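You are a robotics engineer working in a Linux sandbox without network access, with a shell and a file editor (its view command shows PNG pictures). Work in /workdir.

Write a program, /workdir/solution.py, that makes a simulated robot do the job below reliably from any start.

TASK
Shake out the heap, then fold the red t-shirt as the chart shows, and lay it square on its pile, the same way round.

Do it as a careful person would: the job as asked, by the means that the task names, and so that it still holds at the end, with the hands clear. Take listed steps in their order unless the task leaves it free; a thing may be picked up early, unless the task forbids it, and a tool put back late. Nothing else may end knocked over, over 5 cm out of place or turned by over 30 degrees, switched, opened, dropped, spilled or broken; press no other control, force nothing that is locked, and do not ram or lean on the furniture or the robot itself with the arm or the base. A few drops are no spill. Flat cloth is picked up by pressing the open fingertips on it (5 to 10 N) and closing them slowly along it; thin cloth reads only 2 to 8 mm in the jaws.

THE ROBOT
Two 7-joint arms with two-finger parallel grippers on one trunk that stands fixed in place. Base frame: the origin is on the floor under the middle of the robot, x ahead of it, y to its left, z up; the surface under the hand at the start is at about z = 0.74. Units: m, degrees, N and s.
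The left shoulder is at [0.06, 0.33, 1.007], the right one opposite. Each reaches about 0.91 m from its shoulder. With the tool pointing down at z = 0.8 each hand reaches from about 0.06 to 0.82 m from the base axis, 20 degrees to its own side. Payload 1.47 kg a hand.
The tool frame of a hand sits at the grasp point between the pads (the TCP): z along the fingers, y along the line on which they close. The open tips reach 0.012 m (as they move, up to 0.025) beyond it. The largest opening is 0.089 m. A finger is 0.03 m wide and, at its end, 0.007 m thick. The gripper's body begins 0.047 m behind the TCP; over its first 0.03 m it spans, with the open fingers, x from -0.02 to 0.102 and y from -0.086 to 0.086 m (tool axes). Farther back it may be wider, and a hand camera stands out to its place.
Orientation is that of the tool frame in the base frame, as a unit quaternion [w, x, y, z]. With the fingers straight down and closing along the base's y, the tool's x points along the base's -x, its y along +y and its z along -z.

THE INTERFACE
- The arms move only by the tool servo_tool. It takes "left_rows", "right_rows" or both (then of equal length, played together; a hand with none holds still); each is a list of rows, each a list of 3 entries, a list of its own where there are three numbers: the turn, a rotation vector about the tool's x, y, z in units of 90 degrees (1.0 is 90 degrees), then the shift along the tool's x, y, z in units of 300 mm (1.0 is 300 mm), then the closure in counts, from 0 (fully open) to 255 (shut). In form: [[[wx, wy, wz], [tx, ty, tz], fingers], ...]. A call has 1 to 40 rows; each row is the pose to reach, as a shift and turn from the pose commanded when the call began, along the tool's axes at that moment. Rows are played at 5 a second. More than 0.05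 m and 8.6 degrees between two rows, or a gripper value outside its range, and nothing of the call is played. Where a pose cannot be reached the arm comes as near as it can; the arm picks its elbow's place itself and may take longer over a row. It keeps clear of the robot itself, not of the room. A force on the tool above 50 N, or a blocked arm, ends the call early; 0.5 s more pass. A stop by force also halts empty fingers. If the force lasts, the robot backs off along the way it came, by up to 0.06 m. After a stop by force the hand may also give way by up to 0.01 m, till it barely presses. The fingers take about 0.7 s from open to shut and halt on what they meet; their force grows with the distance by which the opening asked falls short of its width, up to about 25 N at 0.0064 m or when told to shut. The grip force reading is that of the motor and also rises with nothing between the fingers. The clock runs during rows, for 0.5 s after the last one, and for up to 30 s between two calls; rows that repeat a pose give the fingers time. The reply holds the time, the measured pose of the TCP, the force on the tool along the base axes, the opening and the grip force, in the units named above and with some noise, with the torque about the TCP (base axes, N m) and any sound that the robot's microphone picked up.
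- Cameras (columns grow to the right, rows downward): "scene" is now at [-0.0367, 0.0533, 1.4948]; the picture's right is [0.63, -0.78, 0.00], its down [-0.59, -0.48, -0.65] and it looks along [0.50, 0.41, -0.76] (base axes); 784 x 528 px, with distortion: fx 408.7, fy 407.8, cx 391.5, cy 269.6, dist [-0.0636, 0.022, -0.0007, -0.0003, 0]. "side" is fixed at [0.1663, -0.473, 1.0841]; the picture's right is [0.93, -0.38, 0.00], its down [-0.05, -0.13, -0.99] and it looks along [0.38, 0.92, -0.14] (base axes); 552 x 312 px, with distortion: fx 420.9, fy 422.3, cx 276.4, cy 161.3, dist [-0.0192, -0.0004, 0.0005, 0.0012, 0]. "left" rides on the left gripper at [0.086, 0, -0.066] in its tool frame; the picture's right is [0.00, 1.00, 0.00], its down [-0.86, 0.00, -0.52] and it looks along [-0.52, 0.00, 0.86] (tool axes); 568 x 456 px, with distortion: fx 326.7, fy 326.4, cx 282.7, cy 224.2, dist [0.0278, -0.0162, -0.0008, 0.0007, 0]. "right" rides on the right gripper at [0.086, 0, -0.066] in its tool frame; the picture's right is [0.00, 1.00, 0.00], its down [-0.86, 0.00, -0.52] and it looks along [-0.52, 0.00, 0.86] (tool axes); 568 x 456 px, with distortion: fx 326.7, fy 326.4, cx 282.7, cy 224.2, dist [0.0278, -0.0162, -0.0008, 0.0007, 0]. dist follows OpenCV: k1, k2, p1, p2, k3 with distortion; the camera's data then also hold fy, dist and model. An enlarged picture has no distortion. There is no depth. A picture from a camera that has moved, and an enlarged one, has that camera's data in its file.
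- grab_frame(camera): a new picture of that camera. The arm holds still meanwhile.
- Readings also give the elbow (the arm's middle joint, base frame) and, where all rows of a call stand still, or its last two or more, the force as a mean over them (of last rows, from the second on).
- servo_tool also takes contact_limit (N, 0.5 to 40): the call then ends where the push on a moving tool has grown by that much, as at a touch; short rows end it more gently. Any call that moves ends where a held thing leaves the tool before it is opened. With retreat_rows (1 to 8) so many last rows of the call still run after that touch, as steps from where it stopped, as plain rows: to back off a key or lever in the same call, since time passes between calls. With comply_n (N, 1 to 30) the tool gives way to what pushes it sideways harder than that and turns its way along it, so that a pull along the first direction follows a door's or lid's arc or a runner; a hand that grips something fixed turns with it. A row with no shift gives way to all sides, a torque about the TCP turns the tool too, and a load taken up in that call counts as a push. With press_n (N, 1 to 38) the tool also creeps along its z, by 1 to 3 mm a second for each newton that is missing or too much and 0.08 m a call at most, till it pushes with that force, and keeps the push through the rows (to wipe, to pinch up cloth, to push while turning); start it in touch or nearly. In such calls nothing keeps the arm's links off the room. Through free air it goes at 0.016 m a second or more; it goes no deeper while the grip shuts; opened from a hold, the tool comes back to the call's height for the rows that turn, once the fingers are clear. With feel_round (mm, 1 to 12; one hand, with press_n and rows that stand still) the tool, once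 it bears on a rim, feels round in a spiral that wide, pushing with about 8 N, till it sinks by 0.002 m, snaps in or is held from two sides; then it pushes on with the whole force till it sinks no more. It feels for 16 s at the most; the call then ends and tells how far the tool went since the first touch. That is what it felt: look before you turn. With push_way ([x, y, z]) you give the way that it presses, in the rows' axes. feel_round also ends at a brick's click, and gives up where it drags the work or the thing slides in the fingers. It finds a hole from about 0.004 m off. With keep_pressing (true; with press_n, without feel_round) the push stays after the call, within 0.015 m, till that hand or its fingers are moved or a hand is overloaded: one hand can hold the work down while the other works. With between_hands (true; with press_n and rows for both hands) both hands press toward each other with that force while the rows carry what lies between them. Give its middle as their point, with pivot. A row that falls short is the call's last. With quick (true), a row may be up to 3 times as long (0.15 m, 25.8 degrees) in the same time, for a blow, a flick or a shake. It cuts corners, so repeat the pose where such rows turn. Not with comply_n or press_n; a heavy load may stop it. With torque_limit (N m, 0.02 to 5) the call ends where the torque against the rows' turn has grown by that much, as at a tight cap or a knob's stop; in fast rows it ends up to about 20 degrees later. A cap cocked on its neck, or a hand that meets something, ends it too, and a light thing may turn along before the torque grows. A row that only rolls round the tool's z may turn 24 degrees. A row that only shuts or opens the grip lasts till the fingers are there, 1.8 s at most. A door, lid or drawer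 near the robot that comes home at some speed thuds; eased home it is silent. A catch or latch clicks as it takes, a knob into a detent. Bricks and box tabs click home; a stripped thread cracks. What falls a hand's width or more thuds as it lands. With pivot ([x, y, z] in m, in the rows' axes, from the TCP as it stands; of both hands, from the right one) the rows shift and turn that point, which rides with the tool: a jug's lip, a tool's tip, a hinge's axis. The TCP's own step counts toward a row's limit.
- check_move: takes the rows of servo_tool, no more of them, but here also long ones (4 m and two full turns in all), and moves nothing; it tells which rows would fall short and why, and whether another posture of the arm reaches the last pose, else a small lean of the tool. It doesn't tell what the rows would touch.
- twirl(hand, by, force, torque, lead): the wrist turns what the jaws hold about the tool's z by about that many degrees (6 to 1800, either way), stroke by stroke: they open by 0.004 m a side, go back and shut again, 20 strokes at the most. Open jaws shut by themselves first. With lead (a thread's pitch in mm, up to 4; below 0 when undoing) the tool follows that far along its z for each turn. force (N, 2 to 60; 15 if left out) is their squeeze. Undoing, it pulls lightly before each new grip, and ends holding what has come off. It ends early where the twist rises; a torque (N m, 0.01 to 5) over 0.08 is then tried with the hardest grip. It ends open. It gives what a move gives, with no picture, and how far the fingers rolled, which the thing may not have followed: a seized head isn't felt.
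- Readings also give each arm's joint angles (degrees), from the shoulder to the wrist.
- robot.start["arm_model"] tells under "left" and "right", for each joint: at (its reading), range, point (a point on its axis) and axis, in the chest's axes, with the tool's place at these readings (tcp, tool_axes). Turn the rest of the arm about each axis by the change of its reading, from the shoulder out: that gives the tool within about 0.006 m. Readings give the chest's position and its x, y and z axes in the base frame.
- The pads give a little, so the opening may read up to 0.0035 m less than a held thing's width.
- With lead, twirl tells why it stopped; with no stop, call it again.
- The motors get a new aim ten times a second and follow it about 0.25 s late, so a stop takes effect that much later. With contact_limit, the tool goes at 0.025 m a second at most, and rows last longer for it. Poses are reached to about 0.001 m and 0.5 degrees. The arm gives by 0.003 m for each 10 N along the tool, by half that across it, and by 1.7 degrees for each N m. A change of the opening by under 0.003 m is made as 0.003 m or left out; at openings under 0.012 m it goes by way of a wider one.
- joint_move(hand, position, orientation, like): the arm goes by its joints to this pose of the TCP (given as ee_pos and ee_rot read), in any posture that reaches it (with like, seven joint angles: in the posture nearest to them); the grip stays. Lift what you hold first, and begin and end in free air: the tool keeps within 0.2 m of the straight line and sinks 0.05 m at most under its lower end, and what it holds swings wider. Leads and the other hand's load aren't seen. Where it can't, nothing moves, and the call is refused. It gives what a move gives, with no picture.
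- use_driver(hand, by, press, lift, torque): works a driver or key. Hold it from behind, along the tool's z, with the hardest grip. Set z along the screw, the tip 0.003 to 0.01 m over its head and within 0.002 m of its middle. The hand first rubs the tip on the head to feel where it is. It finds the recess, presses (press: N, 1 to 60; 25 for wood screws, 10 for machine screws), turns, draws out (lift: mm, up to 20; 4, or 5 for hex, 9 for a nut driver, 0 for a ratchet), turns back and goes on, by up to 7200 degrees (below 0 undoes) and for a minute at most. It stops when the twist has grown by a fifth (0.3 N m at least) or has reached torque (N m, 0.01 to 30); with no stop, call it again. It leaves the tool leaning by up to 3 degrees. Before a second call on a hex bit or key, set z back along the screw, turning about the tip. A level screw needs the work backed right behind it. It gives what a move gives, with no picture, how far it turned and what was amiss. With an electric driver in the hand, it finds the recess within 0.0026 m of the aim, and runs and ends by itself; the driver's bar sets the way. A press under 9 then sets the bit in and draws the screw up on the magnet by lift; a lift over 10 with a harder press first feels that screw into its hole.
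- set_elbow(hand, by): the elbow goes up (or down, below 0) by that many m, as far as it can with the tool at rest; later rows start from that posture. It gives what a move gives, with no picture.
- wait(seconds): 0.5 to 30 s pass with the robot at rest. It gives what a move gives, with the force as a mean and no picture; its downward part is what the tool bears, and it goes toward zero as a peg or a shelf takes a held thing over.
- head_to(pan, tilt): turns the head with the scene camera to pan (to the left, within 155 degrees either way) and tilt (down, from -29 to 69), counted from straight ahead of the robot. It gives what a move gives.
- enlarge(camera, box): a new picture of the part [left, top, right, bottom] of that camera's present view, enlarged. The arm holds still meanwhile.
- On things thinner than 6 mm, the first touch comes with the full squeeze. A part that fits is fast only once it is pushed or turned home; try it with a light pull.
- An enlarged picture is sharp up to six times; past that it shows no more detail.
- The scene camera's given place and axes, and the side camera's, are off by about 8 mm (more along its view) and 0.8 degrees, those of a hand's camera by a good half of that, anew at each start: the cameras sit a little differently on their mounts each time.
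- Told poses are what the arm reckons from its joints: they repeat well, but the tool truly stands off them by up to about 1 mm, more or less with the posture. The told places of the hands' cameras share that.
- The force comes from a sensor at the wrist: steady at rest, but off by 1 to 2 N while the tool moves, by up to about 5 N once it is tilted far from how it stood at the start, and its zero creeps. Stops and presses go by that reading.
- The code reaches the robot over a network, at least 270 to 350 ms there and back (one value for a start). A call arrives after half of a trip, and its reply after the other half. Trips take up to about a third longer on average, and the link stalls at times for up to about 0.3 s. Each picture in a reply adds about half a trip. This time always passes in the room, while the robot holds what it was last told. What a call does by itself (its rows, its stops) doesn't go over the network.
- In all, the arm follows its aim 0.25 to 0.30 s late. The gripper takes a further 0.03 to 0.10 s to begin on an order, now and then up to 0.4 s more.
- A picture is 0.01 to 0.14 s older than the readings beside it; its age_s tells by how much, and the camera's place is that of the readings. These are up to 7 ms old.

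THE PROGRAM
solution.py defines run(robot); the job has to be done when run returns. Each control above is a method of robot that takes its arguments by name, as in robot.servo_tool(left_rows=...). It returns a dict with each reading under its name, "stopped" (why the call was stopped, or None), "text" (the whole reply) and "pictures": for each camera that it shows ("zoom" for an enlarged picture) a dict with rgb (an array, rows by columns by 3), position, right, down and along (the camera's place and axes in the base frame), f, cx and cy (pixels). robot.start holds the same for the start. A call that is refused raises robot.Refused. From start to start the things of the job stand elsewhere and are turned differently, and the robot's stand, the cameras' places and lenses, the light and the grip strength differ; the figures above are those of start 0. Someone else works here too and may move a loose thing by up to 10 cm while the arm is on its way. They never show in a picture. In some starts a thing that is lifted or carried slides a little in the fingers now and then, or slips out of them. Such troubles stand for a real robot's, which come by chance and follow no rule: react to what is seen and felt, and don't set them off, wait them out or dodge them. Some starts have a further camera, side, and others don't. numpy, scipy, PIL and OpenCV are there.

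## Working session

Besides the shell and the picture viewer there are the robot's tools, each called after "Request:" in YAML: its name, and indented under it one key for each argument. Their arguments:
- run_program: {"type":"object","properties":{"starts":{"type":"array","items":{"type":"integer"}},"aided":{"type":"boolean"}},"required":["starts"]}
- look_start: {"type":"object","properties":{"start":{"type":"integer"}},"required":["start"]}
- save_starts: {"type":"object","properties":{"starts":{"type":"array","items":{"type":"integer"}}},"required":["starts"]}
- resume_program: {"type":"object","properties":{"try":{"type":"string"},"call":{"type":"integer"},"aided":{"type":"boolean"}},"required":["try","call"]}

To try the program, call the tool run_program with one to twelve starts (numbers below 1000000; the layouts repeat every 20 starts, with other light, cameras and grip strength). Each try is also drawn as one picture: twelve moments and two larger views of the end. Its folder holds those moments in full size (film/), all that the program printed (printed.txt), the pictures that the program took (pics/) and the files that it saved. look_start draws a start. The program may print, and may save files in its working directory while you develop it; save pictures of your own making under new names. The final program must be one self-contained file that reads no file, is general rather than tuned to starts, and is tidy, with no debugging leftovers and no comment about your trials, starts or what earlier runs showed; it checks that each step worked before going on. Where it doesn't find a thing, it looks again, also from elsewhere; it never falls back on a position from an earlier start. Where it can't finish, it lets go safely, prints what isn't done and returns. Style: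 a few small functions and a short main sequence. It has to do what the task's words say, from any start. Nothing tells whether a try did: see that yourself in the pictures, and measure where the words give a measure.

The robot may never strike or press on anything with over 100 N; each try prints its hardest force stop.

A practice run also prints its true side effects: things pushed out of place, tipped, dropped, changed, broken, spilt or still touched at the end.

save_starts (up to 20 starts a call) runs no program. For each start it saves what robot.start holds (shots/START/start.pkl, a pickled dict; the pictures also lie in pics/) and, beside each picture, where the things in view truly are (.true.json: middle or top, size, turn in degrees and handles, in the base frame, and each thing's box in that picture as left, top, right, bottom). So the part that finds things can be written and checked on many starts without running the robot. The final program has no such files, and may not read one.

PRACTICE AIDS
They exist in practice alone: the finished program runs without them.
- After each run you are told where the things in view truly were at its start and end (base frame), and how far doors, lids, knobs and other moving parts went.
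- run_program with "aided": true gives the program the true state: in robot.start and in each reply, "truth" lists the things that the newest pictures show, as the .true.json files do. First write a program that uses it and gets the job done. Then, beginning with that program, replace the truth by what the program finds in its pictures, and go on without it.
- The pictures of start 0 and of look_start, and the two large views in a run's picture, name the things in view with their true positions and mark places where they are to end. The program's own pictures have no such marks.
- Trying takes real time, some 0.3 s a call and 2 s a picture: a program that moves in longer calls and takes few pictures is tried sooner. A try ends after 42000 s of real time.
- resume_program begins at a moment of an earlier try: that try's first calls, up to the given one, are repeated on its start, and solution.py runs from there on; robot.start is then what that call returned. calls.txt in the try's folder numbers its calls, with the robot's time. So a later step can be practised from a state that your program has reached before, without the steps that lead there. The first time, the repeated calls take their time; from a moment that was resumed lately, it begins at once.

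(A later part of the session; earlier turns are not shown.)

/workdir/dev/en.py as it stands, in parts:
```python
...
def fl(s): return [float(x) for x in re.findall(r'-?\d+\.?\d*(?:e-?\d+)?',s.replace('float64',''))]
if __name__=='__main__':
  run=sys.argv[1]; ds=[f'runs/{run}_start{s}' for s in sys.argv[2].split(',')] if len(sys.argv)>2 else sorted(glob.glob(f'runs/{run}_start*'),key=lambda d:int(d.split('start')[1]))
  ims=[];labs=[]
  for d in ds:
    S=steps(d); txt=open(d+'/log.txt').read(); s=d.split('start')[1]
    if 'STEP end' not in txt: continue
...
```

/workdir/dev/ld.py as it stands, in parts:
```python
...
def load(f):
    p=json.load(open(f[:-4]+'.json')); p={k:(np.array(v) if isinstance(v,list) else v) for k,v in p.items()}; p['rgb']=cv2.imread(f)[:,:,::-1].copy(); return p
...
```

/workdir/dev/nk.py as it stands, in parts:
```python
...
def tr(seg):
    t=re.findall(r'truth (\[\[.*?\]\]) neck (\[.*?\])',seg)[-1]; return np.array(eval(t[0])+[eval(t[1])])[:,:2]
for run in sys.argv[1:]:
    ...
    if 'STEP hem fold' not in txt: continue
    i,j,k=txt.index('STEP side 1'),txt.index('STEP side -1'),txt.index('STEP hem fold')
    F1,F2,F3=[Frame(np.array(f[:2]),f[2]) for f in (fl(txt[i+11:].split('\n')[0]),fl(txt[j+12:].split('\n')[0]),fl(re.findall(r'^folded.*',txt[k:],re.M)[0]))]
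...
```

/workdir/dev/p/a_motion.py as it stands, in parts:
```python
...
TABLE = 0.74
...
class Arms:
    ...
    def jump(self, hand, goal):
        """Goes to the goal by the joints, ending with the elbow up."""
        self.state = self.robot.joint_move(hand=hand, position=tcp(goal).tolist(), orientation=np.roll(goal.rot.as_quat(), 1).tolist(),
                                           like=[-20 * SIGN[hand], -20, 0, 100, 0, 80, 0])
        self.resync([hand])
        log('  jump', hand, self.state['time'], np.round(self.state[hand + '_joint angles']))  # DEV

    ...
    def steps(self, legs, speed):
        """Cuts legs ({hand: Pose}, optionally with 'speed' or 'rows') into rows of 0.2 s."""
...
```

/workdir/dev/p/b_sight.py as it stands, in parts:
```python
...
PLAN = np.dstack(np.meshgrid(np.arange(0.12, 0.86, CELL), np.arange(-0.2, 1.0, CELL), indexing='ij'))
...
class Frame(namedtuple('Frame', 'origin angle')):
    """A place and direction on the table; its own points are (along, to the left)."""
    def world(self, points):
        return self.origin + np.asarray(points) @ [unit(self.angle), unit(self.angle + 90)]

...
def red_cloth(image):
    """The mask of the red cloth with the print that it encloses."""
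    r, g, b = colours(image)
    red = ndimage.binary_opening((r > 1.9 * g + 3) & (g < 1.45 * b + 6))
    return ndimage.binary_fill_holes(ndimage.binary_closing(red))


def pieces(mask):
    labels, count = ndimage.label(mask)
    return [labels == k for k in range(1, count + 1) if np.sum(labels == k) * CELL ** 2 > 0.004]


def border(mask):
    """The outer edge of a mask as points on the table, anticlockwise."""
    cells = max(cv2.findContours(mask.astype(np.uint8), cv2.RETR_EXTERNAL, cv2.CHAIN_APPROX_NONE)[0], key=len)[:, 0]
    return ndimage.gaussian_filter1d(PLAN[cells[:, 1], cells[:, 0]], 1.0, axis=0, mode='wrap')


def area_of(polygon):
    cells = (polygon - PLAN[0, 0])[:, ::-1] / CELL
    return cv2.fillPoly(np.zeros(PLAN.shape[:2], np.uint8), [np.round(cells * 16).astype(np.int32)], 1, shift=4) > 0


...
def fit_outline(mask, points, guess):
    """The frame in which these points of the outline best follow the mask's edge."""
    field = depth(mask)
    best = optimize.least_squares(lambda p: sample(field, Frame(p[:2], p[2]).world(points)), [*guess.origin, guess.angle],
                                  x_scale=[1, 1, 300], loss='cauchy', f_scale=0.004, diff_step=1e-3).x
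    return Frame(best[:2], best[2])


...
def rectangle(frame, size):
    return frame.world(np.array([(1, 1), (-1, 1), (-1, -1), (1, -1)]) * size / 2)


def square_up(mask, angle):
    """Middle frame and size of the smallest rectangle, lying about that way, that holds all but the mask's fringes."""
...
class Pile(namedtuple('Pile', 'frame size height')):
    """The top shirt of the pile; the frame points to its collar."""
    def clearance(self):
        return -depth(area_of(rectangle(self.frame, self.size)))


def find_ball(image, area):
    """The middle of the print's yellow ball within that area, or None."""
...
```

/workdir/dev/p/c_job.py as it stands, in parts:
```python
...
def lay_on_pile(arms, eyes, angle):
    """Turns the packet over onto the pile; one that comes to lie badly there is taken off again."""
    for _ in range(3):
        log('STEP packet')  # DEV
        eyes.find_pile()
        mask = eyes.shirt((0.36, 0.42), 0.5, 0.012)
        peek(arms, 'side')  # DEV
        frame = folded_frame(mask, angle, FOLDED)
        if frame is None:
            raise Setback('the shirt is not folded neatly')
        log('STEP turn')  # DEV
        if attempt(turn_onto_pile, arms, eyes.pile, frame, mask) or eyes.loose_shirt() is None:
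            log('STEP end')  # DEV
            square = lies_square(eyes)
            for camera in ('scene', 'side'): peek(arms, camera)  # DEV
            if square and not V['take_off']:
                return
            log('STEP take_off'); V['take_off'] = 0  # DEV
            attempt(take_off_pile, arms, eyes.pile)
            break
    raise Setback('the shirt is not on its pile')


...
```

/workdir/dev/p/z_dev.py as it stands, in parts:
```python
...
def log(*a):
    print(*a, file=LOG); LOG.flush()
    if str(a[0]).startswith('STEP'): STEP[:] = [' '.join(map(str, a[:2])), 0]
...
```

View /workdir/dev/m1.png

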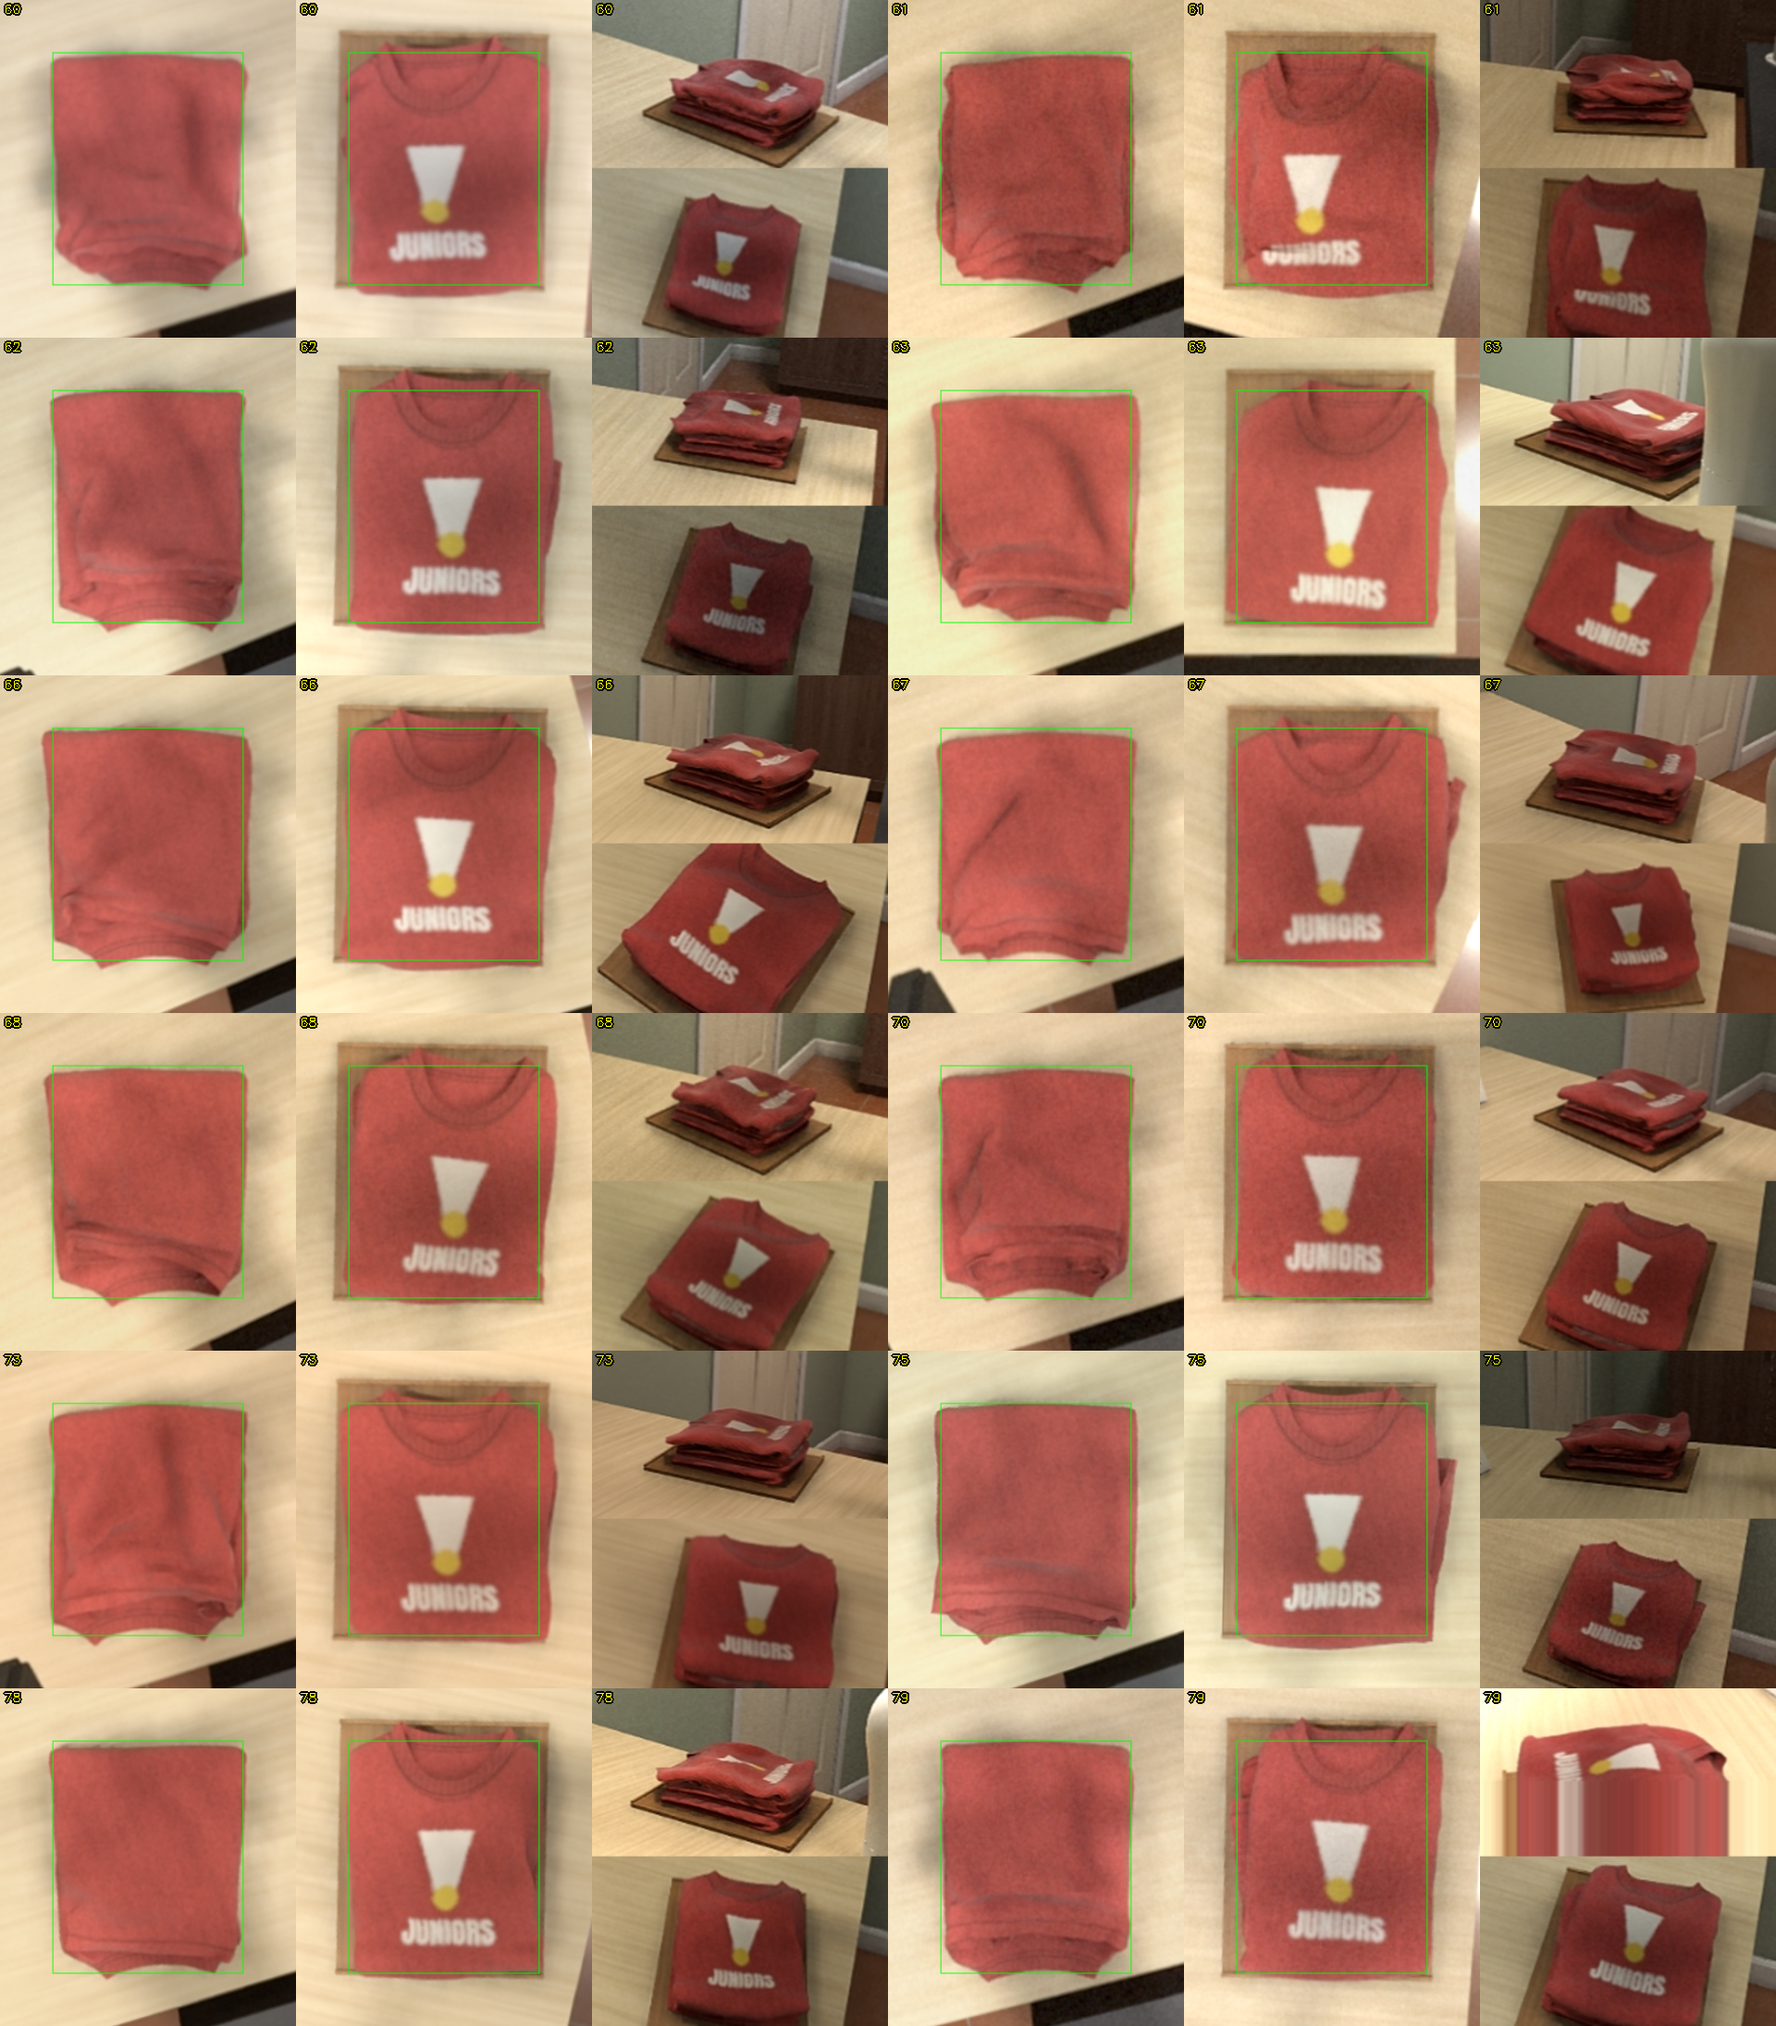

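```bash
cd /workdir; cat > dev/tr.py <<'EOF'
"""tr.py run...: re-tracks the side folds with the actual border as template; strip/packet frames by min-area and by midline."""
import sys; sys.path.insert(0,'/workdir/dev')
from en import *
def maskof(f,p,z=0.005):
    P=load(f); pile=Pile(Frame(np.array(p[:2]),p[2]),np.array(p[3:5]),p[5]); off=pile.clearance()
    eye=P['position']; t=rectangle(pile.frame,pile.size+0.024); sh=area_of(eye[:2]+(t-eye[:2])/(1-pile.height/(eye[2]-TABLE)))
    im=top(P,z,p[6:8]); return max((q for q in pieces(red_cloth(im)&(off>0.012)&~sh) if off[q].max()>0.08),key=lambda q:off[q].sum())
def midline(mask,angle):
    for _ in range(3):
        own=Frame(np.zeros(2),angle).own(PLAN[mask]); low,high=np.percentile(own[:,0],[12,88])
        angle+=np.degrees(np.polyfit(*own[(low<own[:,0])&(own[:,0]<high)].T,1)[0])
    F=Frame(np.zeros(2),angle); low,high=np.percentile(F.own(PLAN[mask]),[1,99],axis=0)
    return Frame(F.world((low+high)/2),angle),(high-low)/0.98
def W(mask,frame,k):
    own=frame.own(PLAN[mask]); return [round(1000*float((own[np.abs(own[:,0]-s)<0.003,1]*k).max(initial=0))) for s in (0.06,0.15,0.24,0.32,0.40)]
r=lambda x:(np.array(x)*1000).round().astype(int).tolist()
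if __name__=='__main__':
 for run in sys.argv[1:]:
  for d in sorted(glob.glob(f'runs/{run}_start*'),key=lambda d:int(d.split('start')[1])):
    txt=open(d+'/log.txt').read()
    if 'STEP turn\n' not in txt: continue
    S=steps(d); p=fl(re.findall(r'^pile.*',txt,re.M)[0]); i=txt.index('STEP side 1')
    necks=[(np.array(eval(m[1])[:2]) if m else None) for m in (re.search(r'neck (\[.*?\])',seg[:400]) for seg in txt.split('PIC\n')[1:])]
    f=fl(txt[i+11:].split('\n')[0]); F=Frame(np.array(f[:2]),f[2]); F0=F; k0=[n for n,_ in S].index('side 1+0'); mask=maskof(S[k0-1][1],p); s=f"{run} {d.split('start')[1]}"
    k=k0
    for side in (1,-1):
        outline=F.own(border(mask))[::3]; outline=outline[outline[:,1]*side<0.05]
        while S[k][0].startswith(f'side {side}+'):
            mask=maskof(S[k][1],p); F=fit_outline(mask,outline,F); s+=f" |{side:+d} a{F.angle-F0.angle:.1f} n{r(F.own(necks[k]))[1]} {W(mask,F,side)}"; k+=1
    print(s)
    kp=[n for n,_ in S].index('packet+3'); pm=maskof(S[kp][1],p,0.012)
    a,b=square_up(mask,F.angle),midline(mask,F.angle); c,e=square_up(pm,F.angle),midline(pm,F.angle)
    print('      strip L',W(mask,F,1),'| min',f"{a[0].angle-F.angle:.1f}",r(a[0].own(necks[k-1]))[1],r(a[1]),'mid',f"{b[0].angle-F.angle:.1f}",r(b[0].own(necks[k-1]))[1],r(b[1]),'| packet min',f"{c[0].angle-F.angle:.1f}",r(c[0].own(necks[kp]))[1],r(c[1]),'mid',f"{e[0].angle-F.angle:.1f}",r(e[0].own(necks[kp]))[1],r(e[1]))
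EOF
python3 dev/tr.py 015 2>&1 | cut -c1-250
```

```text
015 60 |+1 a0.1 n2 [82, 83, 84, 85, 105] |+1 a0.1 n2 [82, 83, 85, 86, 79] |-1 a-0.4 n-2 [90, 86, 88, 100, 107] |-1 a-0.2 n-2 [90, 88, 89, 81, 68]
      strip L [81, 82, 84, 84, 78] | min 1.5 6 [424, 171] mid 1.1 5 [424, 171] | packet min -0.5 -4 [210, 174] mid 0.4 -2 [211, 174]
015 61 |+1 a-0.0 n15 [86, 79, 81, 120, 159] |+1 a-0.2 n14 [85, 78, 67, 68, 67] |-1 a-6.6 n6 [95, 97, 106, 122, 149] |-1 a-3.2 n7 [97, 95, 93, 87, 86]
      strip L [83, 78, 65, 66, 68] | min -1.0 15 [428, 170] mid -0.0 17 [428, 170] | packet min -1.5 12 [209, 179] mid -3.3 9 [210, 179]
015 62 |+1 a-0.2 n-9 [88, 87, 95, 102, 108] |+1 a-0.2 n-8 [89, 90, 94, 89, 73] |-1 a-1.2 n-10 [83, 83, 81, 118, 106] |-1 a0.0 n-10 [83, 82, 76, 75, 71]
      strip L [89, 88, 91, 89, 75] | min 1.0 -12 [427, 168] mid 0.9 -12 [427, 168] | packet min -1.0 -11 [216, 172] mid -0.3 -9 [216, 172]
015 63 |+1 a-0.3 n-6 [83, 86, 94, 97, 100] |+1 a-0.0 n-6 [82, 87, 93, 85, 70] |-1 a-0.6 n-19 [94, 97, 105, 117, 131] |-1 a0.2 n-18 [93, 96, 92, 79, 69]
      strip L [83, 87, 89, 91, 86] | min 2.5 -7 [425, 179] mid 2.6 -7 [425, 179] | packet min -3.5 -18 [205, 186] mid -3.6 -19 [205, 186]
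015 66 |+1 a-0.1 n-1 [86, 87, 91, 97, 104] |+1 a-0.2 n1 [88, 87, 83, 69, 56] |-1 a-0.5 n-1 [92, 94, 97, 136, 127] |-1 a-0.3 n0 [91, 95, 98, 106, 109]
      strip L [86, 87, 82, 67, 56] | min -4.5 -7 [427, 179] mid -4.3 -7 [427, 179] | packet min -3.5 -5 [214, 186] mid -3.3 -4 [214, 186]
015 67 |+1 a0.1 n1 [90, 88, 92, 95, 99] |+1 a0.4 n1 [90, 88, 92, 88, 71] |-1 a0.2 n-1 [87, 88, 88, 92, 93]
      strip L [89, 87, 91, 88, 71] | min -1.5 -6 [424, 178] mid -0.9 -4 [424, 178] | packet min -0.5 -1 [206, 179] mid -1.4 -3 [206, 179]
015 68 |+1 a-0.0 n-1 [92, 91, 96, 99, 102] |+1 a0.6 n1 [92, 90, 82, 66, 52] |-1 a-0.4 n-3 [80, 86, 94, 102, 107]
      strip L [92, 90, 81, 64, 51] | min -5.5 -19 [428, 173] mid -6.1 -20 [428, 173] | packet min -8.0 -18 [209, 181] mid -7.6 -17 [209, 181]
015 70 |+1 a0.0 n-5 [86, 82, 86, 90, 93] |+1 a0.4 n-5 [86, 81, 80, 73, 54] |-1 a0.1 n-7 [90, 93, 98, 110, 123] |-1 a0.3 n-6 [90, 94, 100, 101, 94]
      strip L [85, 80, 79, 72, 55] | min -3.0 -8 [420, 175] mid -2.8 -7 [419, 175] | packet min -1.5 -3 [205, 176] mid -2.9 -6 [206, 176]
015 73 |+1 a0.0 n2 [91, 85, 90, 92, 92] |+1 a0.4 n3 [91, 88, 88, 84, 71] |-1 a0.3 n1 [88, 90, 94, 106, 119] |-1 a0.4 n1 [88, 91, 93, 87, 78]
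      strip L [91, 86, 87, 84, 73] | min -0.5 1 [423, 177] mid -0.6 1 [423, 177] | packet min -1.0 0 [212, 181] mid -1.5 -1 [213, 181]
015 75 |+1 a0.1 n4 [88, 86, 90, 90, 91] |+1 a0.3 n4 [90, 89, 87, 76, 59] |-1 a-0.4 n2 [88, 89, 94, 108, 116]
      strip L [89, 88, 86, 74, 59] | min -5.0 -9 [429, 182] mid -4.6 -8 [429, 182] | packet min -5.0 -5 [212, 185] mid -5.4 -6 [213, 185]
015 78 |+1 a-0.1 n-4 [82, 88, 92, 94, 100] |+1 a0.4 n-2 [85, 89, 91, 89, 81] |-1 a-0.4 n-8 [79, 84, 89, 115, 148] |-1 a1.4 n-4 [78, 84, 86, 81, 75]
      strip L [85, 88, 88, 87, 84] | min 0.0 -6 [431, 171] mid -0.0 -6 [431, 171] | packet min -2.0 -11 [206, 175] mid -2.1 -11 [206, 175]
015 79 |+1 a0.1 n1 [88, 85, 89, 105, 132] |+1 a0.2 n1 [87, 86, 89, 89, 95] |-1 a0.1 n-3 [81, 83, 87, 90, 94] |-1 a0.1 n-2 [81, 84, 87, 82, 63]
      strip L [86, 86, 89, 90, 93] | min 1.0 0 [424, 172] mid 0.8 -1 [424, 172] | packet min 0.0 -5 [215, 173] mid -0.8 -7 [215, 173]
```

```bash
cd /workdir; mkdir -p dev/old/p6 && cp dev/p/*.py dev/old/p6/
cat > dev/so.py <<'EOF'
"""so.py run...: sticking-out measures on the pile."""
import sys; sys.path.insert(0,'/workdir/dev')
from en import *
r=lambda x:(np.array(x)*1000).round().astype(int).tolist()
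for run in sys.argv[1:]:
  for d in sorted(glob.glob(f'runs/{run}_start*'),key=lambda d:int(d.split('start')[1])):
    txt=open(d+'/log.txt').read()
    if 'on pile' not in txt: continue
    S=steps(d); ends=[i for i,(n,f) in enumerate(S) if n=='end+0']
    for k,m in zip(ends,re.finditer('on pile',txt)):
        p=fl(re.findall(r'^pile.*',txt[:m.start()],re.M)[-1]); pile=Pile(Frame(np.array(p[:2]),p[2]),np.array(p[3:5]),p[5])
        image=top(load(S[k][1]),p[5]+0.025,p[6:8]); on=pile.clearance()<0; mask=max(pieces(red_cloth(image)),key=lambda q:np.sum(q&on))
        F,size=square_up(mask,p[2]); own=F.own(border(mask)); sides=own[np.abs(own[:,0])<0.09,1]
        out=[s.max()-np.median(s) for s in (sides[sides>0],-sides[sides<0])]; ball=find_ball(image,mask)
        own=pile.frame.own(border(mask)); sides=own[np.abs(own[:,0])<0.09,1]
        out2=[s.max()-np.median(s) for s in (sides[sides>0],-sides[sides<0])]
        t=re.findall(r'truth (\[\[.*?\]\]) neck (\[.*?\]).*top (\S+)',txt[:m.start()])
        tt=(r(pile.frame.own(np.array(eval(t[-1][0]))[:2,:2])[:,1]),r(F.own(np.array(eval(t[-1][1]))[:2]))[1],t[-1][2]) if t else ''
        print(run,d.split('start')[1],'turn',round(F.angle-p[2],1),'size',r(size),'out',r(out),r(out2),'edges',r([own[:,0].min(),own[:,0].max(),own[:,1].min(),own[:,1].max()]),'ball',ball is not None and r(F.own(ball)),tt)
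EOF
python3 dev/so.py 011 012 015 2>&1 | cut -c1-200
```

```text
012 20 turn 4.5 size [233, 206] out [3, 4] [6, 4] edges [-116, 129, -107, 110] ball [-32, 30] ([71, -96], 21, '0.824')
012 21 turn -1.0 size [225, 192] out [3, 3] [2, 3] edges [-111, 124, -103, 94] ball [-39, 11] ([45, -56], 9, '0.824')
012 22 turn -1.5 size [229, 191] out [4, 8] [3, 9] edges [-111, 125, -104, 96] ball [-46, 15] ([70, -81], 9, '0.827')
012 23 turn 1.0 size [229, 190] out [2, 6] [3, 5] edges [-112, 126, -95, 101] ball [-41, 7] ([58, -56], 3, '0.825')
012 26 turn 0.5 size [223, 193] out [2, 3] [2, 3] edges [-109, 125, -92, 105] ball [-43, 12] ([61, -62], 22, '0.828')
012 29 turn 0.5 size [233, 188] out [4, 3] [5, 3] edges [-116, 125, -96, 98] ball [-38, 11] ([31, -57], 1, '0.825')
012 34 turn -0.5 size [229, 194] out [8, 4] [9, 3] edges [-113, 126, -96, 108] ball [-40, 18] ([39, -62], 21, '0.826')
015 60 turn -1.0 size [230, 181] out [6, 3] [6, 4] edges [-116, 122, -96, 93] ball [-39, 9] ([35, -66], 6, '0.826')
015 61 turn -1.0 size [223, 184] out [8, 3] [8, 5] edges [-118, 114, -97, 94] ball [-44, 21] ([17, -52], 9, '0.834')
015 62 turn -2.0 size [235, 183] out [4, 7] [2, 7] edges [-116, 126, -106, 86] ball [-37, 0] ([42, -71], -4, '0.826')
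015 63 turn 0.0 size [220, 192] out [4, 8] [4, 8] edges [-110, 116, -105, 97] ball [-46, -4] ([51, -64], -23, '0.826')
015 66 turn -2.0 size [231, 186] out [2, 5] [5, 7] edges [-114, 126, -102, 95] ball [-40, 3] ([30, -63], -1, '0.825')
015 67 turn -1.5 size [223, 200] out [7, 14] [4, 16] edges [-111, 120, -121, 93] ball [-45, 10] ([39, -126], 8, '0.822')
015 68 turn -2.5 size [225, 185] out [2, 3] [6, 5] edges [-111, 125, -103, 93] ball [-41, -5] ([7, -60], -15, '0.828')
015 70 turn -1.5 size [222, 180] out [4, 4] [7, 3] edges [-107, 125, -94, 93] ball [-40, 0] ([30, -55], 1, '0.823')
015 73 turn 0.0 size [225, 193] out [5, 6] [5, 6] edges [-112, 122, -104, 97] ball [-41, 1] ([34, -73], 0, '0.821')
015 75 turn 1.0 size [234, 195] out [3, 13] [4, 11] edges [-117, 125, -112, 93] ball [-38, 9] ([60, -113], 0, '0.829')
015 78 turn 1.5 size [226, 176] out [3, 4] [3, 2] edges [-111, 125, -91, 90] ball [-41, 1] ([25, -41], -13, '0.829')
015 79 turn -1.0 size [231, 184] out [8, 5] [8, 7] edges [-112, 127, -101, 94] ball [-35, -3] ([52, -64], -14, '0.826')
```

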